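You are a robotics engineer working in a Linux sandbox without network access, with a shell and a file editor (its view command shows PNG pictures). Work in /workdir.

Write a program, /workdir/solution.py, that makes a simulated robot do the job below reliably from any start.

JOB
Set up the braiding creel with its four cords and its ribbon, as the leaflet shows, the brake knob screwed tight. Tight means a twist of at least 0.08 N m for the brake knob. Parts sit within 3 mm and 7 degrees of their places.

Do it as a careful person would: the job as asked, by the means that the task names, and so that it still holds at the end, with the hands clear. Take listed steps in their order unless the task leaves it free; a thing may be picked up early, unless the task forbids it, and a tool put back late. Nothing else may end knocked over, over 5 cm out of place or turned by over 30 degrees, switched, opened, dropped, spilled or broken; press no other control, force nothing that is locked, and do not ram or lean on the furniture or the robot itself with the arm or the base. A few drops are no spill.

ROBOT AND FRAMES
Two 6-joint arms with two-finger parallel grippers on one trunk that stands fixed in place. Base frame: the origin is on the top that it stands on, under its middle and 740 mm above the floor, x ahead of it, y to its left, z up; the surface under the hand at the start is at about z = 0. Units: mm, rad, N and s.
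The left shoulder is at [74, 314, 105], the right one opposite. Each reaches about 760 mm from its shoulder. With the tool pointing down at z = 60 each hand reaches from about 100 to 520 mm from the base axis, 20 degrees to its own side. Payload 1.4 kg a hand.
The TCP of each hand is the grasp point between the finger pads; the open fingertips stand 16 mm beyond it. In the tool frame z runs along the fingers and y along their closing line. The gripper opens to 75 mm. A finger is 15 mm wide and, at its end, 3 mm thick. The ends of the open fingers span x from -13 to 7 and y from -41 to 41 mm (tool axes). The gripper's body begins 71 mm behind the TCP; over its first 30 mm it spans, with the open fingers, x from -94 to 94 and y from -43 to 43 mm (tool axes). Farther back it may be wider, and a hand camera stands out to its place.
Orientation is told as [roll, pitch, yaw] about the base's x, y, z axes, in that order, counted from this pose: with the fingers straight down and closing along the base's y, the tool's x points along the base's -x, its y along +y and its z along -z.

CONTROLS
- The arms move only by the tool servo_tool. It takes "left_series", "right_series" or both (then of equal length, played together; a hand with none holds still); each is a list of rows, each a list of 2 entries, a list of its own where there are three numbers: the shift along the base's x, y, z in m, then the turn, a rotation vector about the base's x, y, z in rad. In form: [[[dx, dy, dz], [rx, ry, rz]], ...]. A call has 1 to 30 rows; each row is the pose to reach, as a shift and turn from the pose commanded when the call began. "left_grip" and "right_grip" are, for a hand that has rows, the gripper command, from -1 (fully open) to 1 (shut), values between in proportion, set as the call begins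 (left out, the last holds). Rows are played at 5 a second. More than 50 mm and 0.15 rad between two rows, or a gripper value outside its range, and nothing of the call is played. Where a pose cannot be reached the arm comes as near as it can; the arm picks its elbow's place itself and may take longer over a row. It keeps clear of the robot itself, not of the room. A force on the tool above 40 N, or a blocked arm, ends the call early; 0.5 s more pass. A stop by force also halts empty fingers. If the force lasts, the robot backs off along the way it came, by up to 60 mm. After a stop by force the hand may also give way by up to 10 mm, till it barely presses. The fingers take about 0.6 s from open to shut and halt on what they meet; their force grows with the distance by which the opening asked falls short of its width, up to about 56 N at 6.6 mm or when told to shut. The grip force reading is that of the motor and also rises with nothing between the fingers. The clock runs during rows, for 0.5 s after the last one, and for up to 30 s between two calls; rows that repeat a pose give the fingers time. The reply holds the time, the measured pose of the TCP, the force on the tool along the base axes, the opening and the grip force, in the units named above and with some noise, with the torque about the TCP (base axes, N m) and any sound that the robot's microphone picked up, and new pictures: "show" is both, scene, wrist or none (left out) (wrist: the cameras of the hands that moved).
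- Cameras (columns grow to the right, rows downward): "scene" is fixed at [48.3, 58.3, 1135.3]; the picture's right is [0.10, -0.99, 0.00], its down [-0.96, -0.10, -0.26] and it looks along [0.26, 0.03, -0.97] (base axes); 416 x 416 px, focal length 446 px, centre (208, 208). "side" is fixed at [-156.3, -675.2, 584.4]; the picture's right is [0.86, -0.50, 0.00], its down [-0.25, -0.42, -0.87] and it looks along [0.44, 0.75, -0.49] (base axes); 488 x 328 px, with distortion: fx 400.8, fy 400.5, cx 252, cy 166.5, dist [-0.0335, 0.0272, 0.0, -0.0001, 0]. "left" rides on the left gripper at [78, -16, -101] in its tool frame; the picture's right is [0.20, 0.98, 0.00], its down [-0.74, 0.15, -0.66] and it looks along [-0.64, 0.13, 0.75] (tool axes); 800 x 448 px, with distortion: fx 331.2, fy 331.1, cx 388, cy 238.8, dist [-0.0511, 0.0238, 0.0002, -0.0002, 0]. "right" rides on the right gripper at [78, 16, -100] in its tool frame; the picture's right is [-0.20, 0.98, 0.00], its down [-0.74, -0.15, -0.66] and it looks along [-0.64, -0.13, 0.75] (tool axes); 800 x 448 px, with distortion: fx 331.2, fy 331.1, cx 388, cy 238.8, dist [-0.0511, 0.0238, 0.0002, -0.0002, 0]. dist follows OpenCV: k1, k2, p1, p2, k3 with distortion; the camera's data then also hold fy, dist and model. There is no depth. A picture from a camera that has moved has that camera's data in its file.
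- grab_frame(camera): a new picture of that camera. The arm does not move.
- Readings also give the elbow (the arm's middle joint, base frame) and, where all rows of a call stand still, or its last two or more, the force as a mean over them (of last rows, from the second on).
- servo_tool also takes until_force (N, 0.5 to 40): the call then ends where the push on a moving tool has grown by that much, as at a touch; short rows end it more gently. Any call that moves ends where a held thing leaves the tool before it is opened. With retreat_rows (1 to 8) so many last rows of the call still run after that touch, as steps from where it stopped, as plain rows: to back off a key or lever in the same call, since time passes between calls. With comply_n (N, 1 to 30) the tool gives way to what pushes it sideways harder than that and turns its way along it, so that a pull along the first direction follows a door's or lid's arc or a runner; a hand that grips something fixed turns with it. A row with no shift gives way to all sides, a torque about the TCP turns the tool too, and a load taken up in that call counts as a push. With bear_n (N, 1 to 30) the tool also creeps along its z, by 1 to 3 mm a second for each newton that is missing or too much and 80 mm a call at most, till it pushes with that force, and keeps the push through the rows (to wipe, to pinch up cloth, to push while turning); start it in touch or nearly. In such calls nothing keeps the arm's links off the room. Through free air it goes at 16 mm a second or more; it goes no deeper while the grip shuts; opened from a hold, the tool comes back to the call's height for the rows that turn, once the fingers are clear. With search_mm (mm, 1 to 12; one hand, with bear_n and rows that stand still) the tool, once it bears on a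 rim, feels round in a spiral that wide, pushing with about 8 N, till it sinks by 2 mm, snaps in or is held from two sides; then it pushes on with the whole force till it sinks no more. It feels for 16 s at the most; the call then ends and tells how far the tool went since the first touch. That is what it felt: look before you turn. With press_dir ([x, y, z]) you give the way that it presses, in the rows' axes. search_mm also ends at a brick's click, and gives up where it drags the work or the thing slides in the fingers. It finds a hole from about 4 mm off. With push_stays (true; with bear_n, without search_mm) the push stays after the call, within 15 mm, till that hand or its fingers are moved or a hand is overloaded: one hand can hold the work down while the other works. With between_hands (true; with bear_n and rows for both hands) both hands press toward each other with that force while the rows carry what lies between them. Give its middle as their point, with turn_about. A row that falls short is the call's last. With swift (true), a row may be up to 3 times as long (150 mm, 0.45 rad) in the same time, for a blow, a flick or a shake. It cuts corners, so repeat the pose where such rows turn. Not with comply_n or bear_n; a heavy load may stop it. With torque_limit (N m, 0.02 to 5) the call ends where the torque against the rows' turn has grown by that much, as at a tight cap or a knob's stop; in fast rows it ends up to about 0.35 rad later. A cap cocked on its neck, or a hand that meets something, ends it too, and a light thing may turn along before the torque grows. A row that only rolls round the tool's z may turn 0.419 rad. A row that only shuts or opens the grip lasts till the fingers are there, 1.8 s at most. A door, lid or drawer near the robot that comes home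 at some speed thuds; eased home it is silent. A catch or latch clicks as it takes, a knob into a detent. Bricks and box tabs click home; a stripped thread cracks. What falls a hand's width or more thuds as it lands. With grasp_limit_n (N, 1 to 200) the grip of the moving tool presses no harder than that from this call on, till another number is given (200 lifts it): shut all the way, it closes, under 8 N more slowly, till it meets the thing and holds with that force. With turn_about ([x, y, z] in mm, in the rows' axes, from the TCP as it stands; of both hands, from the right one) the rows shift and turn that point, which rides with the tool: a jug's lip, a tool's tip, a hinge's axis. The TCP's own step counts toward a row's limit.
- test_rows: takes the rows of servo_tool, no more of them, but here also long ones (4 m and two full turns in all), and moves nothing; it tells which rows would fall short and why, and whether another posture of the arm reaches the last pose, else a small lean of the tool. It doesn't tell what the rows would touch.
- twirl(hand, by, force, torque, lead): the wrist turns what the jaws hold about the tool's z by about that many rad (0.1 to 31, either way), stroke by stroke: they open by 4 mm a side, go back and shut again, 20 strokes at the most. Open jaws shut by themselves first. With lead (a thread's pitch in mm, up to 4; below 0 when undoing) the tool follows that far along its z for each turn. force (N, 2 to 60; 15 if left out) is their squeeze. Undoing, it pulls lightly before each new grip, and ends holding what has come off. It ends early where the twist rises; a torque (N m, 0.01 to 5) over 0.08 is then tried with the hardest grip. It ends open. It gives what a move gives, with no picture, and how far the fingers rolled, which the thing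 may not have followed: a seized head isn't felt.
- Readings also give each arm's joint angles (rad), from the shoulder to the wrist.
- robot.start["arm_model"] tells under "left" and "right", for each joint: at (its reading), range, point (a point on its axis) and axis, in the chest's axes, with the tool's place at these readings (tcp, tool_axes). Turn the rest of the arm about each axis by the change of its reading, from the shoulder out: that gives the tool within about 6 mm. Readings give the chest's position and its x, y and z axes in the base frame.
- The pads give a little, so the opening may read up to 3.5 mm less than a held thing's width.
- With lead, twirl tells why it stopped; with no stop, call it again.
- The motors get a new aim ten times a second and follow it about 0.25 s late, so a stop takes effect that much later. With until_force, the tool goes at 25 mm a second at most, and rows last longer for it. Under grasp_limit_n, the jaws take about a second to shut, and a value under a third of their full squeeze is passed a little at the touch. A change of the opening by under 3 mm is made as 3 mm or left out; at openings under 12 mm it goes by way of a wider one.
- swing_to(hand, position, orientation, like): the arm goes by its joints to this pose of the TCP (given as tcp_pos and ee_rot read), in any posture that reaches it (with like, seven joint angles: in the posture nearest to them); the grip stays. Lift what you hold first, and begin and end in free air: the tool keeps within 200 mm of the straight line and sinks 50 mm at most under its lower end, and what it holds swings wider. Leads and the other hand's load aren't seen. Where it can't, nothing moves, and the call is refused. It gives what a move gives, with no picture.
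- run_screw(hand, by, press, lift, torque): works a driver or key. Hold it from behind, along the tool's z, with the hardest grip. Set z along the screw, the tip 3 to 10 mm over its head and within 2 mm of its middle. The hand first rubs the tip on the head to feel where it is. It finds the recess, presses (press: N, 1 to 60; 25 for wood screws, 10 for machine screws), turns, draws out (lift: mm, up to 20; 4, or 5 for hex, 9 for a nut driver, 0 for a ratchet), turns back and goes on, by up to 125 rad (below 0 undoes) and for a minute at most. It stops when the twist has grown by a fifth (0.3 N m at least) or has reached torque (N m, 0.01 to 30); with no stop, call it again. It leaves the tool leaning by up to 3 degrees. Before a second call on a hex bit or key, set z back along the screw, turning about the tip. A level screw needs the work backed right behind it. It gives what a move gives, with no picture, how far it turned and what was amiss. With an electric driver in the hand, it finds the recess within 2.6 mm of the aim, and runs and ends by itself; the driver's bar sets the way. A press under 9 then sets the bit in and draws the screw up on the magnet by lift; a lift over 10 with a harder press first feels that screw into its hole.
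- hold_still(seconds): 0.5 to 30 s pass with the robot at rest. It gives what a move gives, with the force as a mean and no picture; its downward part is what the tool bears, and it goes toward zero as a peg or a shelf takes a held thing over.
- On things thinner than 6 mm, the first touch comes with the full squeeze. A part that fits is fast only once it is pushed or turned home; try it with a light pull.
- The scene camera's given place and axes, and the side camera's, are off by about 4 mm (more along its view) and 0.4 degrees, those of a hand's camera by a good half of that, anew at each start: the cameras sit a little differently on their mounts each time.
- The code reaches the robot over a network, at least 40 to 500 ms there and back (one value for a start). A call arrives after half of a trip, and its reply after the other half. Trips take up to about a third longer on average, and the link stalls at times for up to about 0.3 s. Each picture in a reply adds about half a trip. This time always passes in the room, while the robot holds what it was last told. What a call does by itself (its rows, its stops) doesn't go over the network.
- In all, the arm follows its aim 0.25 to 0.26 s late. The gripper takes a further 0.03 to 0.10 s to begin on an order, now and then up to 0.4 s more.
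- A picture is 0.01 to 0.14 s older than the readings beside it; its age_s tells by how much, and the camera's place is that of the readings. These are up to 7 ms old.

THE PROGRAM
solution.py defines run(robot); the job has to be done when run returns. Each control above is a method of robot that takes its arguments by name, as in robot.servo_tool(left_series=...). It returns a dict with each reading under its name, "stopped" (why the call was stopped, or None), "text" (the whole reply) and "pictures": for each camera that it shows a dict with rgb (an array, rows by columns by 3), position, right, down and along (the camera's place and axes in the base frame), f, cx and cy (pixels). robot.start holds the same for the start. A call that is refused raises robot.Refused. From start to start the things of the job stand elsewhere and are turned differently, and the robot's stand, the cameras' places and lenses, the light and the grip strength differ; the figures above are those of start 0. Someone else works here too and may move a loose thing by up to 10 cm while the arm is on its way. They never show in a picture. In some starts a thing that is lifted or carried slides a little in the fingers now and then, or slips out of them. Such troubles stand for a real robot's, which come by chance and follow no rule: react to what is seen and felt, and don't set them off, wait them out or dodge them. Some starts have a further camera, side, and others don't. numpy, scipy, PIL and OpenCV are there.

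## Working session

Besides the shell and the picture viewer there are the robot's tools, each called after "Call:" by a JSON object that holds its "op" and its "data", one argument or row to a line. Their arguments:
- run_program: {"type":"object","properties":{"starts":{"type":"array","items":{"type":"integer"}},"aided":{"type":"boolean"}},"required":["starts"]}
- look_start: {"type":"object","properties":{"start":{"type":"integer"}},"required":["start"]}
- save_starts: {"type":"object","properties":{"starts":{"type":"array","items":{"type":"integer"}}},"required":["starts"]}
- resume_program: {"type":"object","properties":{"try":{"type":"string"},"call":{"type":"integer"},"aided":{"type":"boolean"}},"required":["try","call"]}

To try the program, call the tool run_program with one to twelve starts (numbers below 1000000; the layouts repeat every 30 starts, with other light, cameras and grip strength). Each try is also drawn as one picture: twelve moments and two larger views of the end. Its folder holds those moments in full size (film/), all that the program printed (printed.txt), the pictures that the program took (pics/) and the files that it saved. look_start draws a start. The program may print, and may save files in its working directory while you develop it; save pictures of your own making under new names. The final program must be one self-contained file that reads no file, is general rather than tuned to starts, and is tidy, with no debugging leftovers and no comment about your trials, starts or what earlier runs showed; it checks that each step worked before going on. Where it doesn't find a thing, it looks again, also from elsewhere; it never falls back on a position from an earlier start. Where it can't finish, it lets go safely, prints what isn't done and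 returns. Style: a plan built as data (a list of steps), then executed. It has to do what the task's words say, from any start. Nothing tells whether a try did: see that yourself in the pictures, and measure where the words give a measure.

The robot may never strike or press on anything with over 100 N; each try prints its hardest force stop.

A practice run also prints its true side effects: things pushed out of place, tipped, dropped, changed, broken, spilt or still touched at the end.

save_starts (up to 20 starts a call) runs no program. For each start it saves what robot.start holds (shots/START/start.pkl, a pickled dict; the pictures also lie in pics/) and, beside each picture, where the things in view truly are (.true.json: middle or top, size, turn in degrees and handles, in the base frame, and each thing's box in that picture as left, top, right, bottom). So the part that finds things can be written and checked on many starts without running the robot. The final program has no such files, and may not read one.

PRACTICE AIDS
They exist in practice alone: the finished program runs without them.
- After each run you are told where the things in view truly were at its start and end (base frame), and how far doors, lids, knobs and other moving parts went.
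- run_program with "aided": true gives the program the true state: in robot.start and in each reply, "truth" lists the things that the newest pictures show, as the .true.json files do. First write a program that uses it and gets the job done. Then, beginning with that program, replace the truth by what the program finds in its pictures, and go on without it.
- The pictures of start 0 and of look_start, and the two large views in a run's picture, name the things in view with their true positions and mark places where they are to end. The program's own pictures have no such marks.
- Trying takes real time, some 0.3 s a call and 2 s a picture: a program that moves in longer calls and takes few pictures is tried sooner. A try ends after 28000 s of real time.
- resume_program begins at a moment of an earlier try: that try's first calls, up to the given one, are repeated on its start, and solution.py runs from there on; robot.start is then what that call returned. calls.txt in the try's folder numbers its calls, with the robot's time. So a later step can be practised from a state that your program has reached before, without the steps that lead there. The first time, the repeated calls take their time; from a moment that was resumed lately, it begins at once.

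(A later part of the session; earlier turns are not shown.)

```bash
cd /workdir && ls && wc -l src/*.py && cat src/a_head.py src/b_shapes.py src/c_models.py
```

```text
ba.py
ba2.py
bak
build.sh
cal.pkl
cal2.pkl
collect.py
dev.py
devtail.py
e1.py
e2.py
e3.py
e4.py
e5.py
e6.py
e7.py
e8.py
g.pkl
last.sh
mkstate.py
montage.py
pics
plot.py
replay.py
runs
shots
show.py
solution.py
src
start0
state.py
t1.py
t10.py
t11.py
t12.py
t13.py
t14.py
t15.py
t16.py
t17.py
t18.py
t19.py
t2.py
t20.py
t21.py
t22.py
t23.py
t24.py
t25.py
t26.py
t27.py
t28.py
t29.py
t3.py
t30.py
t31.py
t32.py
t33.py
t34.py
t35.py
t4.py
t5.py
t6.py
t7.py
t8.py
t9.py
tr.py
v
vlib.py
xc.py
xlib.py
   87 src/a_head.py
  137 src/b_shapes.py
  145 src/c_models.py
  193 src/d_view.py
  202 src/e_search.py
  236 src/f_arm.py
   97 src/g_bench.py
  234 src/h_plan.py
  320 src/i_work.py
 1651 total
"""Sets up the braiding creel as its leaflet shows.

The arms' readings are a few degrees off, so every fine move is guided by the hand's camera:
edge models of the creel, of the parts and of the fingers are fitted to its pictures.
Lengths are in mm, angles in rad, poses are 4 x 4 matrices in the creel's frame:
its origin is on the table under the middle of the base, x runs along the base, z up.
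"""
from copy import copy
from dataclasses import dataclass
from functools import cache
from itertools import accumulate, product

import cv2
import numpy as np
from scipy import ndimage
from scipy.spatial import ConvexHull
from scipy.spatial.transform import Rotation

X, Y, Z = np.eye(3)
TOOL_DOWN = np.diag([-1.0, 1.0, -1.0])


class Trouble(Exception):
    """A step did not work out."""


# ---------------------------------------------------------------- poses

def unit(v):
    return v / np.maximum(np.linalg.norm(v, axis=-1, keepdims=True), 1e-9)


def cross(a, b):
    return a[..., [1, 2, 0]] * b[..., [2, 0, 1]] - a[..., [2, 0, 1]] * b[..., [1, 2, 0]]


def turn(rotvec):
    return cv2.Rodrigues(np.asarray(rotvec, float))[0]


def turn_of(R):
    return Rotation.from_matrix(R).as_rotvec()


def turn_onto(a, b):
    """The shortest turn that takes the direction a to b."""
    return turn(unit(cross(a, b)) * np.arccos(np.clip(a @ b, -1, 1)))


def pose(p=(0, 0, 0), R=np.eye(3)):
    T = np.eye(4)
    T[:3, :3], T[:3, 3] = R, p
    return T


def inverse(T):
    return pose(-T[:3, 3] @ T[:3, :3], T[:3, :3].T)


def apply(T, points):
    return np.asarray(points) @ T[:3, :3].T + T[:3, 3]


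def nudged(T, twist):
    """T shifted by twist[:3] and turned about its own origin by twist[3:]."""
    return pose(T[:3, 3] + twist[:3], turn(twist[3:]) @ T[:3, :3])


def gap(T, T0):
    """The twist that nudges T0 to T."""
    return np.r_[T[:3, 3] - T0[:3, 3], turn_of(T[:3, :3] @ T0[:3, :3].T)]


def raised(T, height):
    return pose(height * Z) @ T




def stride(T, T0):
    """The size of a move in mm, a turn counting as its arc at 200 mm."""
    return np.linalg.norm(gap(T, T0) * np.repeat([1, 200], 3))


def leaning(heading, tilt):
    """A tool that points down, its fingers leant by tilt toward the heading."""
    return turn(heading * Z) @ turn(-tilt * Y) @ TOOL_DOWN
# ---------------------------------------------------------------- shapes

def stitches(a, b):
    """Points a millimetre apart from a to b, each followed by the line's direction."""
    n = max(int(np.linalg.norm(b - a)), 1)
    return np.c_[a + np.outer((np.arange(n) + 0.5) / n, b - a), np.tile(unit(b - a), (n, 1))]


class Shape:
    """Convex solids (for hiding and clearance) and the edges that show in a picture."""

    def __init__(self, swell=-0.2):
        self.solids, self.walls, self.creases, self.swell = [], [], np.zeros((0, 6)), swell
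        self.low, self.high = np.full(3, np.inf), np.full(3, -np.inf)
        self.middle, self.reach = np.zeros(3), 0.0

    def enclose(self, corners):
        self.low, self.high = np.minimum(self.low, corners.min(axis=0)), np.maximum(self.high, corners.max(axis=0))
        self.middle, self.reach = (self.low + self.high) / 2, np.linalg.norm(self.high - self.low) / 2
        return self

    def hull(self, corners):
        corners = np.array(corners, float)
        self.solids.append((np.unique(ConvexHull(corners).equations.round(5), axis=0), None))
        return self.enclose(corners)

    def block(self, xs, ys, zs):
        return self.hull([(x, y, z) for x in xs for y in ys for z in zs])

    def line(self, *points):
        points = np.array(points, float)
        self.creases = np.vstack([self.creases, *map(stitches, points[:-1], points[1:])])
        return self

    def frame(self, xs, ys, z):
        (x0, x1), (y0, y1) = xs, ys
        return self.line((x0, y0, z), (x1, y0, z), (x1, y1, z), (x0, y1, z), (x0, y0, z))

    def ring(self, radius, z, at=(0, 0)):
        a = np.linspace(0, 2 * np.pi, int(2 * np.pi * radius), endpoint=False)
        c, s = np.cos(a), np.sin(a)
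        ring = np.c_[at[0] + radius * c, at[1] + radius * s, z + 0 * a, -s, c, 0 * a]
        self.creases = np.vstack([self.creases, ring])
        return self

    def drum(self, radius, z0, z1, at=(0, 0), rims=(0, 1), wall=True):
        self.solids.append((np.array([(0, 0, 1, -z1), (0, 0, -1, z0)], float), (np.array(at), radius)))
        self.enclose(np.array([(at[0] - radius, at[1] - radius, z0), (at[0] + radius, at[1] + radius, z1)]))
        if wall:
            self.walls.append((np.array(at, float), radius, z0, z1))
        for end in rims:
            self.ring(radius, (z0, z1)[end], at)
        return self

    def edges(self, eye, angle):
        """Points along the edges, about that angle apart as seen from the eye, and their tangents."""
        edges = [self.creases]
        for at, radius, z0, z1 in self.walls:
            dx, dy = eye[:2] - at
            half = np.arccos(min(radius / np.hypot(dx, dy), 1))
            for a in np.arctan2(dy, dx) + np.array([-half, half]):
                xy = at + radius * np.array([np.cos(a), np.sin(a)])
                edges.append(stitches(np.r_[xy, z0], np.r_[xy, z1]))
        edges = np.vstack(edges)
        share = np.minimum(1 / (angle * np.linalg.norm(edges[:, :3] - eye, axis=1)), 1)
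        edges = edges[np.diff(np.floor(np.cumsum(share)), prepend=0) > 0]
        return edges[:, :3], edges[:, 3:]

    def hides(self, points, eye, swell):
        """Which points lie behind the solids, these being swollen by that much."""
        rays, hidden = unit(eye - points), np.zeros(len(points), bool)
        near = np.linalg.norm(cross(points - self.middle, rays), axis=1) < self.reach + swell + 1
        if not near.any():
            return hidden
        p, d = points[near], rays[near]
        far = np.linalg.norm(eye - p, axis=1)
        for planes, round_ in self.solids:
            rate = d @ planes[:, :3].T + 1e-9
            t = (swell - p @ planes[:, :3].T - planes[:, 3]) / rate
            enter = np.where(rate < 0, t, 0).max(axis=1)
            leave = np.where(rate > 0, t, far[:, None]).min(axis=1)
            if round_:
                o, a = p[:, :2] - round_[0], (d[:, :2] ** 2).sum(axis=1) + 1e-9
                b = (o * d[:, :2]).sum(axis=1)
                root = np.sqrt(np.maximum(b * b - a * ((o * o).sum(axis=1) - (round_[1] + swell) ** 2), 0))
                enter, leave = np.maximum(enter, (-b - root) / a), np.minimum(leave, (root - b) / a)
            hidden[near] |= leave > enter + 0.01
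        return hidden

    def distance(self, points):
        """The distance of each point from the solids (a little short near corners)."""
        least = np.full(len(points), np.inf)
        for planes, round_ in self.solids:
            out = (points @ planes[:, :3].T + planes[:, 3]).max(axis=1)
            if round_:
                side = np.linalg.norm(points[:, :2] - round_[0], axis=1) - round_[1]
                out = np.where((out > 0) & (side > 0), np.hypot(out, side), np.maximum(out, side))
            least = np.minimum(least, out)
        return least


class Body:
    """A shape at a pose."""

    def __init__(self, shape, T):
        self.shape, self.T = shape, T

    @property
    def p(self):
        return self.T[:3, 3]

    @property
    def axis(self):
        return self.T[:3, 2]

    @property
    def middle(self):
        return apply(self.T, self.shape.middle)

    def hides(self, points, eye, swell):
        back = inverse(self.T)
        return self.shape.hides(apply(back, points), apply(back, eye), swell)

    def distance(self, points):
        return self.shape.distance(apply(inverse(self.T), points))


def clearance(points, bodies, enough=30.0):
    """The least distance from the points to the bodies, as far as it is under enough."""
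    for body in bodies:
        local = apply(inverse(body.T), points)
        local = local[((local > body.shape.low - enough) & (local < body.shape.high + enough)).all(axis=1)]
        if len(local):
            enough = min(enough, body.shape.distance(local).min())
    return enough




# ---------------------------------------------------------------- the creel, its parts and the hand

BOARD_TOP, RACK_TOP, HOLDER_TOP, PLATE_TOP, RAIL_TOP = 9.0, 25.3, 22.9, 33.0, 47.0
BOARD, BLUE = ((-160, 160), (-500, 380)), ((-156.5, 156.5), (-496.3, 376.3))
PLATE, RAIL = ((-139.6, 139.6), (-69.7, 69.7)), ((-61.3, 61.3), (-62.6, -41.4))
RACK, HOLDER = ((20.4, 131), (119.7, 220.4)), ((58.5, 81.7), (-398.7, -271.3))
RACK_HOLES = [(x, y) for x in (40, 110) for y in (140, 200)]
HOLES = [(112, -12), (66, 40), (-66, 40), (-112, -12)]
POST, SLOT = (0, 15), (0, -52)


def board_shape():
    """The work board with the spindles' rack and the comb's holder on it."""
    shape = Shape().block(*BOARD, (-20, BOARD_TOP)).frame(*BLUE, BOARD_TOP)
    for sides, top in ((RACK, RACK_TOP), (HOLDER, HOLDER_TOP)):
        shape.block(*sides, (BOARD_TOP, top)).frame(*sides, top)
    shape.frame(*HOLDER, BOARD_TOP + 0.3)
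    for at in RACK_HOLES:
        shape.ring(5.4, RACK_TOP, at)
    return shape


def base_shape():
    """The creel's base: a plate with four holes, a slotted rail and a post with a stud."""
    shape = Shape().block(*PLATE, (BOARD_TOP, PLATE_TOP)).frame(*PLATE, PLATE_TOP)
    for at in HOLES:
        shape.ring(5.3, PLATE_TOP, at)
    shape.block(*RAIL, (PLATE_TOP, RAIL_TOP)).frame(*RAIL, RAIL_TOP)
    shape.frame((-55.2, 55.2), (SLOT[1] - 5.8, SLOT[1] + 5.8), RAIL_TOP)
    shape.drum(11.6, PLATE_TOP, 65, POST, rims=(0,)).drum(17.8, 72, 72.8, POST, rims=(1,), wall=False)
    return shape.drum(4, 73, 111.7, POST, rims=(1,))


def fixtures():
    return [Body(shape, np.eye(4)) for shape in (board_shape(), base_shape())]


def leaflet_shape():
    """The leaflet, which leans back from its foot, and the room behind it."""
    shape = Shape().hull([(x, y, z) for y in (-210, 210) for x, z in ((0, 0), (0, 5), (150, 262), (190, 0))])
    return shape.line((150, -210, 262), (0, -210, 5), (0, 210, 5), (150, 210, 262))


def comb_shape():
    faces, end = (-3.8, 3.8), 54.8
    shape = Shape().block((-end, end), faces, (0, 35)).frame((-end, end), faces, 0.2)
    for side, y in product((-1, 1), faces):
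        shape.line((side * end, y, 0.2), (side * end, y, 35), (side * end, 0, 35))
    for tooth in ((7.8, 20.5), (25.5, 37.7), (43, end)):
        for xs in np.outer((-1, 1), tooth):
            shape.block(xs, faces, (35, 53.8)).frame(xs, faces, 53.8)
            for x, y in product(xs, faces):
                shape.line((x, y, 35), (x, y, 53.8))
    return shape


def turned(*drums, bore=None):
    """A round part: each drum is its radius, its two heights, the rims that show and whether its wall does."""
    shape = Shape()
    for radius, z0, z1, rims, wall in drums:
        shape.drum(radius, z0, z1, rims=rims, wall=wall)
    return shape.ring(bore, shape.high[2]) if bore else shape


@dataclass(eq=False)
class Kind:
    name: str
    count: int
    shape: Shape
    pinches: tuple      # where it may be pinched, the best first: x, z and its width there
    tint: tuple         # lightness, red over green and green over blue, as logarithms, beside the board's
    rests: tuple        # how it may lie other than upright: its tilt in degrees and the height of its middle

    @property
    def reversible(self):
        return self in (RIBBON, DISC, BOBBIN)


RIBBON = Kind("ribbon bobbin", 1, turned((27.9, 0.3, 1, (1,), False), (25.6, 1, 17, (), True),
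                                         (27.9, 17, 17.8, (1,), False), bore=4.8),
              ((0, 8, 56),), (-0.5, 1.35, 0.2), ((20, 16), (50, 27), (90, 28)))
DISC = Kind("brake disc", 1, turned((18.8, 1.1, 10.2, (0, 1), True), bore=4.8),
            ((0, 6, 38),), (-1.1, 0.15, 0.14), ((20, 11), (50, 18), (90, 19)))
KNOB = Kind("brake knob", 1, turned((10.8, 0.2, 7, (0,), True), (15.7, 7, 19, (0,), True),
                                    (13.9, 19, 20.7, (1,), False)),
            ((0, 13, 32),), (-0.1, 0.3, 1.0), ((25, 14), (55, 15), (90, 16), (155, 15), (180, 10.5)))
SPINDLE = Kind("spindle", 4, turned((4.9, 1.5, 16, (0,), True), (11.9, 16, 25.6, (0, 1), True),
                                    (4.9, 25.6, 82.4, (0,), True), (3.9, 82.4, 83.6, (1,), False)),
               ((0, 62, 10), (0, 46, 10), (0, 20, 24)), (0.15, 0.28, 0.45), ((63, 23), (98, 10)))
BOBBIN = Kind("cord bobbin", 4, turned((22, 0.1, 3.3, (0, 1), False), (21.2, 3.3, 45.6, (), True),
                                       (22, 45.6, 49.4, (0, 1), False), bore=6.2),
              ((0, 33, 44),), (0.15, 0.22, 0.35), ((20, 30), (90, 22)))
COMB = Kind("comb", 1, comb_shape(), ((-31, 28, 8), (0, 28, 8)), (0.15, 0.18, 0.25), ())
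KINDS = (COMB, RIBBON, KNOB, DISC, BOBBIN, SPINDLE)


class Part(Body):
    def __init__(self, kind, T):
        super().__init__(kind.shape, T)
        self.kind, self.seat, self.flat = kind, None, True


PINCH = np.array([-2.0, 0, 8])      # the middle of the fingertips' pads in the tool frame
FINGER = np.array([(15, -9, 2.5), (-12, -26, 7.5), (-42, -50, 20), (-62, -94, 26), (-72, -94, 26)])  # z, back, thick
MOUNTS = {side: pose((78.2, -16.2 * sign, -101.3), Rotation.from_matrix(
    [[0.203 * sign, -0.739, -0.643], [0.979, 0.153 * sign, 0.133 * sign], [0, -0.657, 0.754]]).as_matrix())
    for side, sign in (("left", 1), ("right", -1))}


@cache
def hand_shape(width):
    """The fingers at that opening and the gripper's body, in the tool frame."""
    shape = Shape(swell=2.5).block((-94, 6), (-50, 50), (-85, -60))
    for side in (-1, 1):
        for ends in zip(FINGER, FINGER[1:]):
            shape.hull([(x, side * (width / 2 + y), z)
                        for z, back, thick in ends for x in (back, 6.5) for y in (0, thick)])
    return shape


@cache
def hand_points(width):
    """Points all over the fingers, the gripper's body, its motor and its camera."""
    points = []
    for z in np.arange(15, -62, -6.0):
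        back, thick = (np.interp(-z, -FINGER[:, 0], FINGER[:, column]) for column in (1, 2))
        points += [(x, side * (width / 2 + y), z) for x in np.linspace(back, 7, int(3 - back / 10))
                   for y in (0, thick) for side in (-1, 1)]
    points += product(np.linspace(-94, 7, 9), np.linspace(-50, 50, 9), [-60])
    points += product((-94, -44, 7), (-50, 0, 50), [-90])
    points += product((-78, -44, -10), (-32, 0, 32), (-130, -170, -210))
    points += product((70, 86, 102), (-36, -18, 0, 18, 36), (-88, -125))
    points += product((25, 40, 55), (-16, 0, 16), [-115])
    return np.array(points, float)


def finger_edges(width):
    shape = Shape()
    for side in (-1, 1):
        for line in ([(6.4, 2.4, 14.1), (7.9, 5.4, -9.2)], [(7.9, 5.4, -12.2), (8.7, 20.2, -50)],
                     [(6.4, 2.4, 14.1), (6.4, 0, 14.1), (-5.5, 0, 14.4), (-25.5, 0, -12), (-40.3, 0, -35)]):
            shape.line(*[(x, side * (width / 2 + y), z) for x, y, z in line])
    return shape
```

```bash
cd /workdir && cat src/d_view.py src/e_search.py
```

```text
# ---------------------------------------------------------------- pictures and edge fitting

def blurred(image, sigma):
    return cv2.GaussianBlur(image, (0, 0), sigma)


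def sample(image, uv):
    """Bilinear lookup of an array of pixel positions."""
    flat = np.asarray(uv, np.float32).reshape(-1, 2)
    padded = np.pad(flat, ((0, 512 - len(flat) % 512), (0, 0))).reshape(-1, 512, 2)
    got = cv2.remap(image, padded, None, cv2.INTER_LINEAR, borderMode=cv2.BORDER_CONSTANT)
    return got.reshape(-1, *image.shape[2:])[:len(flat)].reshape(*uv.shape[:-1], *image.shape[2:])


class View:
    """A picture with its camera's pose T, and the hand that rides with that camera."""

    def __init__(self, picture):
        axes = np.array([picture["right"], picture["down"], picture["along"]]).T
        self.T = pose(picture["position"], Rotation.from_matrix(axes).as_matrix())
        self.focal = np.array([picture["f"], picture.get("fy", picture["f"])])
        self.centre = np.array([picture["cx"], picture["cy"]]) - 0.5
        self.dist = np.array(picture.get("dist", np.zeros(5)), float)
        self.size = np.array(picture["rgb"].shape[1::-1])
        self.riders, self.placed = [], False
        self.rgb = rgb = blurred(picture["rgb"].astype(np.float32), 0.8)
        r, g, b = cv2.split(rgb)
        colours = cv2.merge([(r + g + b) / 3, r - b, g - (r + b) / 2])
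        self.slopes = np.dstack([cv2.Sobel(colours, -1, *d, scale=1 / 8) for d in ((1, 0), (0, 1))])
        self.slopes /= blurred(rgb.max(axis=2), 4)[..., None] + 25
        r, g, b = cv2.split(np.log(rgb + 10))
        self.tints = cv2.merge([(r + g + b) / 3, r - g, g - b])

    @property
    def p(self):
        return self.T[:3, 3]

    def project(self, points):
        v = (points - self.p) @ self.T[:3, :3]
        xy = np.clip(v[..., :2] / np.maximum(v[..., 2:], 1), -3, 3)
        x, y = xy[..., :1], xy[..., 1:]
        k1, k2, p1, p2, k3 = self.dist
        r2 = x * x + y * y
        bent = xy * (1 + r2 * (k1 + r2 * (k2 + r2 * k3)) + 2 * p1 * y + 2 * p2 * x) + r2 * [p2, p1]
        return bent * self.focal + self.centre

    def rays(self, uv):
        """The directions of these pixels in the camera's frame."""
        xy = cv2.undistortPoints(((uv - self.centre) / self.focal)[:, None], np.eye(3), self.dist)[:, 0]
        return unit(np.c_[xy, np.ones(len(xy))])

    def inside(self, uv, border=3):
        return ((uv > border) & (uv < self.size - 1 - border)).all(axis=-1)

    def sees(self, points, others, own=None):
        """Which points are in the picture and behind none of the bodies, nor behind the hand."""
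        seen = self.inside(self.project(points))
        covers = [(b, -0.2 if b is own else b.shape.swell) for b in others]
        covers += [(Body(shape, self.T @ T), shape.swell) for shape, T in self.riders]
        for body, swell in covers:
            if seen.any():
                seen[seen] = ~body.hides(points[seen], self.p, swell)
        return seen

    def outline(self, body, others=(), pixels=4.0):
        """The body's visible edge points, their pixels and the edges' normals in the picture."""
        points, tangents = body.shape.edges(apply(inverse(body.T), self.p), pixels / self.focal[0])
        points, tangents = apply(body.T, points), tangents @ body.T[:3, :3].T
        seen = self.sees(points, [body] + [b for b in others if b is not body], body)
        points, uv = points[seen], self.project(points[seen])
        along = unit(self.project(points + 0.2 * tangents[seen]) - uv)
        return points, uv, along[:, ::-1] * [1, -1]

    def strength(self, uv, normals):
        """How strongly the colour changes across the normals rather than along the edges."""
        g = sample(self.slopes, uv)
        nx, ny = normals[..., :1], normals[..., 1:]
        across = np.linalg.norm(g[..., :3] * nx + g[..., 3:] * ny, axis=-1)
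        along = np.linalg.norm(g[..., :3] * ny - g[..., 3:] * nx, axis=-1)
        return np.maximum(across - 0.7 * along, 0)

    def crossings(self, uv, normals, span):
        """The edges met within span pixels along each normal: their offsets and weights."""
        steps = np.arange(-span, span + 0.1, 0.5)
        s = self.strength(uv[:, None] + steps[:, None] * normals[:, None], normals[:, None])
        left, mid, right = s[:, :-2], s[:, 1:-1], s[:, 2:]
        offsets = steps[1:-1] + 0.25 * (right - left) / np.maximum(2 * mid - left - right, 1e-6)
        weights = np.where((mid > left) & (mid >= right), mid ** 2 / (mid ** 2 + 0.03 ** 2), 0)
        weights *= np.sqrt(mid / (mid.max(axis=1, keepdims=True) + 1e-6))
        best = np.argsort(-weights, axis=1)[:, :5]
        return np.take_along_axis(offsets, best, 1), np.take_along_axis(weights, best, 1)

    def support(self, bodies, others):
        """How many of the bodies' visible edge points the picture bears out, and how many there are."""
        borne = count = 0
        for body in bodies:
            _, uv, normals = self.outline(body, others)
            if len(uv):
                offsets, weights = self.crossings(uv, normals, 3)
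                borne, count = borne + (weights * (np.abs(offsets) < 1.5)).max(axis=1).sum(), count + len(uv)
        return np.array([borne, count])

    def share(self, body, others):
        """The share of a body's visible edges that the picture bears out."""
        borne, count = self.support([body], others)
        return borne / (count + 5)


def firmness(mm, rad):
    """The information matrix of a pose that is known to these standard deviations."""
    return np.diag(1 / np.r_[np.broadcast_to(mm, 3), np.broadcast_to(rad, 3)] ** 2)


def fit(pairs, free, others=(), blurs=(6, 3, 1.5, 0.8), guesses=()):
    """Moves the free views and bodies until the edges of each (view, body) pair lie on the picture's.

    free maps each of them to the firmness of its present pose; guesses may pair some of them
    with another pose to search from. Returns their covariances.
    """
    slot = {m: slice(6 * i, 6 * i + 6) for i, m in enumerate(free)}
    start = {m: m.T for m in free}
    prior = np.zeros((6 * len(free),) * 2)
    for m in free:
        prior[slot[m], slot[m]] = free[m]
    for m, T in guesses:
        m.T = T
    normal = prior
    for blur in blurs:
        rows, offsets, weights = [], [], []
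        for view, body in pairs:
            points, uv, normals = view.outline(body, others)
            if len(points) == 0:
                continue
            pull = np.stack([((view.project(points + 0.1 * e) - uv) * normals).sum(axis=1) / 0.1
                             for e in (X, Y, Z)], axis=1)
            row = np.zeros((len(points), len(prior)))
            for m, sign in ((body, 1), (view, -1)):
                if m in free:
                    row[:, slot[m]] = sign * np.c_[pull, cross(points - m.p, pull)]
            found = view.crossings(uv, normals, np.ceil(2.5 * blur + 1))
            rows.append(row), offsets.append(found[0]), weights.append(found[1])
        if not rows:
            break
        rows, offsets, weights = np.vstack(rows), np.vstack(offsets), np.vstack(weights)
        moved = np.concatenate([gap(m.T, start[m]) for m in free])
        step = np.zeros(len(prior))
        for _ in range(8):
            like = weights * np.exp(-0.5 * ((offsets - (rows @ step)[:, None]) / blur) ** 2)
            like /= (like.sum(axis=1, keepdims=True) + 0.15) * (blur + 0.4) ** 2
            normal = prior + rows.T @ (rows * like.sum(axis=1)[:, None])
            step = np.linalg.solve(normal, rows.T @ (like * offsets).sum(axis=1) - prior @ moved)
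        for m in free:
            m.T = nudged(m.T, step[slot[m]])
    spread = np.linalg.inv(normal)
    return {m: spread[slot[m], slot[m]] for m in free}




def match_board(view, spread, seed=0):
    """The camera pose, within that covariance of the view's, that best explains the board's blue."""
    eye, cell, origin = view.p, 4.0, (100, 165)
    face = np.zeros((300, 200), np.float32)

    def paint(xs, ys, heights, value):
        corners = np.array([(x, y, z) for x in xs for y in ys for z in heights], float)
        flat = eye[:2] + (corners - eye)[:, :2] * ((BOARD_TOP - eye[2]) / (corners[:, 2:] - eye[2]))
        cv2.fillConvexPoly(face, cv2.convexHull((flat / cell + origin).round().astype(np.int32)), value)

    paint(*BLUE, [BOARD_TOP], 1)
    paint(*PLATE, [BOARD_TOP, PLATE_TOP], 0)
    paint(*RACK, [BOARD_TOP, RACK_TOP], 0)
    step = view.size[0] // 80
    uv = np.mgrid[4:view.size[0] - 4:step, 4:view.size[1] - 4:step].reshape(2, -1).T.astype(float)
    rays = view.rays(uv)
    clear = view.sees(apply(view.T, 160 * rays), [])
    rays = rays[clear].astype(np.float32)
    blue = -sample(cv2.blur(view.tints, (step, step)), uv[clear])[:, 1:].sum(axis=1)
    blue = np.tanh((blue - np.mean(np.percentile(blue, (25, 93)))) / 0.2)
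    root, rng = np.linalg.cholesky(spread), np.random.default_rng(seed)
    mean, scatter = np.zeros(6), 2 * np.eye(6)
    for blur in np.geomspace(8, 1.2, 18):
        pattern = blurred(face, blur) - blurred(face, 8 + 2 * blur)
        draws = rng.multivariate_normal(mean, scatter, 200)
        cameras = np.array([nudged(view.T, root @ d) for d in draws], np.float32)
        ways, eyes = rays @ cameras[:, :3, :3].transpose(0, 2, 1), cameras[:, None, :3, 3]
        hits = eyes[..., :2] + ways[..., :2] * (BOARD_TOP - eyes[..., 2:]) / np.minimum(ways[..., 2:], -1e-3)
        expected = sample(pattern, hits / cell + origin)
        scores = (expected * blue).sum(axis=1) / (np.linalg.norm(expected, axis=1) + 1)
        best = draws[np.argsort(0.002 * scores.max() * (draws ** 2).sum(axis=1) - scores)[:25]]
        scatter = 0.3 * scatter + 0.7 * (best - mean).T @ (best - mean) / len(best)
        mean = best.mean(axis=0)
    return nudged(view.T, root @ mean)
# ---------------------------------------------------------------- searching pictures for parts

TABLE = ((-230, 240), (-570, 500))
RESTING = firmness((5, 5, 0.2), (0.002, 0.002, 0.05))


def ground(xy):
    """The height of what a loose part would rest on at these places."""
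    height = np.zeros(len(xy))
    for sides, top in ((BOARD, BOARD_TOP), (RACK, RACK_TOP), (PLATE, PLATE_TOP)):
        low, high = np.transpose(sides)
        height[((xy > low) & (xy < high)).all(axis=1)] = top
    return height


def flipped(kind, T):
    """The pose with the part's ends exchanged."""
    return T @ pose(2 * kind.shape.middle, turn(np.pi * X))


def apart(kind, T, other):
    """How far apart the ends of a part are at two poses."""
    ends = kind.shape.middle + np.outer((-0.5, 0.5), (X if kind is COMB else Z) * (kind.shape.high - kind.shape.low))
    a, b = apply(T, ends), apply(other, ends)
    return min(np.abs(a - b).max(), np.abs(a - b[::-1]).max() if kind.reversible or kind is COMB else np.inf)


def lying(kind, xy, azimuth):
    """The pose of a round part on its side, its thickest place over xy."""
    way, radius = np.array([np.cos(azimuth), np.sin(azimuth)]), kind.shape.high[0]
    under, under_tip = ground(np.array([xy, xy + 57 * way]))
    thickest, slope = (25, (under + radius - under_tip - 4.9) / 57.5) if kind is SPINDLE else (kind.shape.middle[2], 0)
    return pose((*xy, under + radius), turn(azimuth * Z) @ turn((np.pi / 2 + slope) * Y)) @ pose(-thickest * Z)


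def resting_poses(part):
    """The poses near the part's own in which it stands or lies flat on something."""
    kind, xy = part.kind, part.middle[:2]
    if abs(part.axis[2]) < 0.6 and kind is not COMB:
        xy = apply(part.T, 25 * Z)[:2] if kind is SPINDLE else xy
        poses = [lying(kind, xy, np.arctan2(part.axis[1], part.axis[0]))]
        if kind is SPINDLE:
            return poses
    else:
        poses = []
    heights = {ground(xy[None])[0]} | {z for z in (0, BOARD_TOP) if abs(part.p[2] - z) < 4}
    poses += [pose((*xy, z), turn(np.arctan2(part.T[1, 0], part.T[0, 0]) * Z)) for z in heights]
    return poses + [flipped(KNOB, T) for T in poses if kind is KNOB]


@cache
def templates(kind):
    """For each 10 degrees from its axis, points and tangents of the edges that show of a part, about its middle."""
    shape, found = kind.shape, []
    for angle in np.radians(np.arange(0, 181, 10)):
        eye = shape.middle + 350 * np.array([0.001, np.sin(angle), np.cos(angle)])
        points, tangents = shape.edges(eye, 0.002)
        length = np.linalg.norm(cross(tangents, unit(eye - points)), axis=1)
        length *= ~shape.hides(points, eye, -0.2) & ((kind is not COMB) | (points[:, 2] > 34))
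        picks = np.searchsorted(np.cumsum(length), (np.arange(40) + 0.5) / 40 * length.sum())
        found.append(np.vstack([points[picks] - shape.middle, tangents[picks]]))
    return np.array(found, np.float32)


def core(kind):
    """Points well inside a part, about its middle."""
    if kind is SPINDLE:
        return np.outer((-25, -10, 10, 25), Z)
    if kind is COMB:
        return np.outer((-49, -14, 14, 49), X) + 10 * Z
    return 0.6 * kind.shape.high[0] * np.array([X, Y, -X, -Y])


class Search:
    """Rates many poses of a part at once by those edges and colours that nothing known explains."""

    def __init__(self, views, known):
        self.views, self.known, self.grain, self.open = views, [], {}, {}
        for view in views:
            gx, gy = view.slopes[..., :3], view.slopes[..., 3:]
            grain = np.dstack([(gx * gx - gy * gy).sum(axis=2), 2 * (gx * gy).sum(axis=2)])
            self.grain[view] = grain / (blurred((view.slopes ** 2).sum(axis=2), 2.5)[..., None] + 0.015 ** 2)
            uv = np.mgrid[2:view.size[0]:4, 2:view.size[1]:4].T.astype(float)
            clear = view.sees(apply(view.T, 160 * view.rays(uv.reshape(-1, 2))), []).reshape(uv.shape[:2])
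            self.open[view] = cv2.resize(clear.astype(np.float32), tuple(view.size))
        for body in known:
            self.explain(body)

    def explain(self, body):
        self.known.append(body)
        for view, mask in self.open.items():
            uv = view.outline(body, self.known, 1.5)[1].round().astype(np.int32)
            for spot in uv.tolist():
                cv2.circle(mask, spot, 2, 0, -1)
            if isinstance(body, Part) and len(uv) > 2:
                cv2.fillConvexPoly(mask, cv2.convexHull(uv), 0)

    def layers(self, kind, blur):
        """For each view an image of how well the colours suit the kind and one of the edges, each with its mask."""
        tint, layers = np.array(kind.tint, np.float32), []
        spread = np.r_[0.7, 0.09 + 0.15 * tint[1:]].astype(np.float32)
        for view, mask in self.open.items():
            like = np.exp(-0.5 * (((view.tints - tint) / spread) ** 2).sum(axis=2))
            edges = blurred(self.grain[view] * mask[..., None], blur) * (0.3 + 0.3 * blur)
            layers.append((view, np.dstack([like * mask, mask]), np.dstack([edges, mask])))
        return layers

    @staticmethod
    def rate(kind, layers, middles, frames):
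        """A mark from 0 to about 1 for each place of the part's middle; a frame's rows are the part's axes."""
        total, weight = np.zeros(len(middles)), np.full(len(middles), 0.5)
        for view, likeness, edges in layers:
            centre = view.project(middles)
            seen = np.flatnonzero(view.inside(centre))
            way, R = view.p - middles[seen], frames[seen]
            R[:, 0] = unit(R[:, 0] * (way * R[:, 1]).sum(axis=1)[:, None] if kind is COMB else cross(way, R[:, 2]))
            R[:, 1] = cross(R[:, 2], R[:, 0])
            angles = np.degrees(np.arccos(np.clip((unit(way) * R[:, 2]).sum(axis=1), -1, 1)))
            centre = centre[seen, None].astype(np.float32)
            to_pixels = (view.project(middles[seen, None] + R) - centre).astype(np.float32)
            colour = sample(likeness, centre + core(kind) @ to_pixels).sum(axis=1)
            marks = templates(kind)[(angles / 10).round().astype(int)] @ to_pixels
            got, u, v = sample(edges, centre + marks[:, :40]), marks[:, 40:, 0], marks[:, 40:, 1]
            agreement = (got[..., 0] * (v * v - u * u) - got[..., 1] * 2 * u * v) / (u * u + v * v + 1e-6)
            worth = np.minimum(view.focal[0] / np.linalg.norm(way, axis=1), 1) ** 2
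            total[seen] += worth * agreement.mean(axis=1) * (colour[:, 0] + 0.05) / (colour[:, 1] + 0.15)
            weight[seen] += worth * got[..., 2].mean(axis=1)
        return total / weight

    def scan(self, kind, area):
        """The best few of a grid of resting poses, as middles and frames."""
        xy = np.mgrid[slice(*area[0], 5.0), slice(*area[1], 5.0)].reshape(2, -1).T
        layers, found, kept = self.layers(kind, 2.5), [], []
        for tilt, height in ((0, kind.shape.middle[2]), *kind.rests):
            places = np.c_[xy, ground(xy) + height]
            if kind is SPINDLE and tilt == 0:
                places = np.vstack([places, np.c_[RACK_HOLES + HOLES, [52] * 4 + [59] * 4]])
            sums = sum(sample(blurred(likeness, 1.5), view.project(places)) for view, likeness, _ in layers)
            places = places[sums[:, 0] > 0.3 * sums[:, 1] + 0.1]
            step = 15 if kind is COMB else 360 if tilt % 180 == 0 else 15 if kind is SPINDLE else 45
            for azimuth in np.radians(np.arange(0, 180 if kind is COMB else 360, step)):
                R = (turn(azimuth * Z) @ turn(np.radians(tilt) * X)).T
                marks = self.rate(kind, layers, places, np.tile(R, (len(places), 1, 1)))
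                found += [(marks[i], places[i], R) for i in np.argsort(-marks)[:200]]
        for _, place, R in sorted(found, key=lambda f: -f[0]):
            if len(kept) < 60 and all(np.linalg.norm(place - p) + 15 * np.linalg.norm(R - Q) > 14 for p, Q in kept):
                kept.append((place, R))
        return kept

    def candidates(self, kind, area):
        """The likeliest poses of such a part within the area, the best first."""
        kept, rng = self.scan(kind, area), np.random.default_rng(0)
        if not kept:
            return []
        middles, frames = map(np.array, zip(*kept))
        for blur in (2.5, 1.2):
            layers = self.layers(kind, blur)
            for size in blur * np.geomspace(1.2, 0.4, 5):
                steps = np.vstack([np.zeros(6), size * rng.normal(size=(29, 6))])
                places = middles + steps[:, None, :3]
                turns = frames @ Rotation.from_rotvec(steps[:, 3:] / kind.shape.reach).as_matrix()[:, None]
                marks = self.rate(kind, layers, places.reshape(-1, 3), turns.reshape(-1, 3, 3)).reshape(30, -1)
                marks -= places[..., 2] < np.abs(turns[..., 2, 2]) * kind.shape.middle[2]
                best = marks.argmax(axis=0), np.arange(len(middles))
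                middles, frames, marks = places[best], turns[best], marks[best]
        return [pose(middles[i], frames[i].T) @ pose(-kind.shape.middle) for i in np.argsort(-marks) if marks[i] > 0.06]

    def credit(self, part):
        """The share of the part's edges that the views bear out; none where it would be inside something."""
        borne, count = sum(view.support([part], self.known) for view in self.views)
        return borne / (count + 20) * (clearance(apply(part.T, core(part.kind) + part.shape.middle), self.known) > 1)

    def fitted(self, kind, T, firm):
        part = Part(kind, T)
        fit([(view, part) for view in self.views], {part: firm}, self.known, (3, 2, 1.2, 0.8))
        return part

    def sunk(self, part):
        """How far the part would reach into the table or into something known."""
        points = apply(part.T, part.shape.creases[::3, :3])
        return -min(clearance(points, self.known, 0), points[:, 2].min())

    def settled(self, kind, T):
        """The part near T: resting flat, unless another pose fits clearly better."""
        free = self.fitted(kind, T, firmness(4, 0.15))
        options = [free] + [self.fitted(kind, T, RESTING) for T in resting_poses(free)]
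        doubts = [0.08 + 0.15 * (free.axis[2] > 0.975) + 0.03 * max(self.sunk(free) - 3, 0)] + [0] * len(options)
        part = options[np.argmax([self.credit(p) - d - 0.05 * (p.axis[2] < 0.9) for p, d in zip(options, doubts)])]
        part.flat = part is not free
        if part.axis[2] < -0.1 and kind.reversible:
            part.T = flipped(kind, part.T)
        return part

    def leads(self, kind, count, area=TABLE):
        """That many places that may hold such a part, the likeliest first."""
        tried = [pose((*np.mean(HOLDER, axis=1), BOARD_TOP), turn(np.pi / 2 * Z))] if kind is COMB else []
        for T in self.candidates(kind, area):
            if len(tried) < count and all(apart(kind, T, other) > 15 for other in tried):
                tried.append(T)
        return sorted([self.settled(kind, T) for T in tried], key=self.credit, reverse=True)
```

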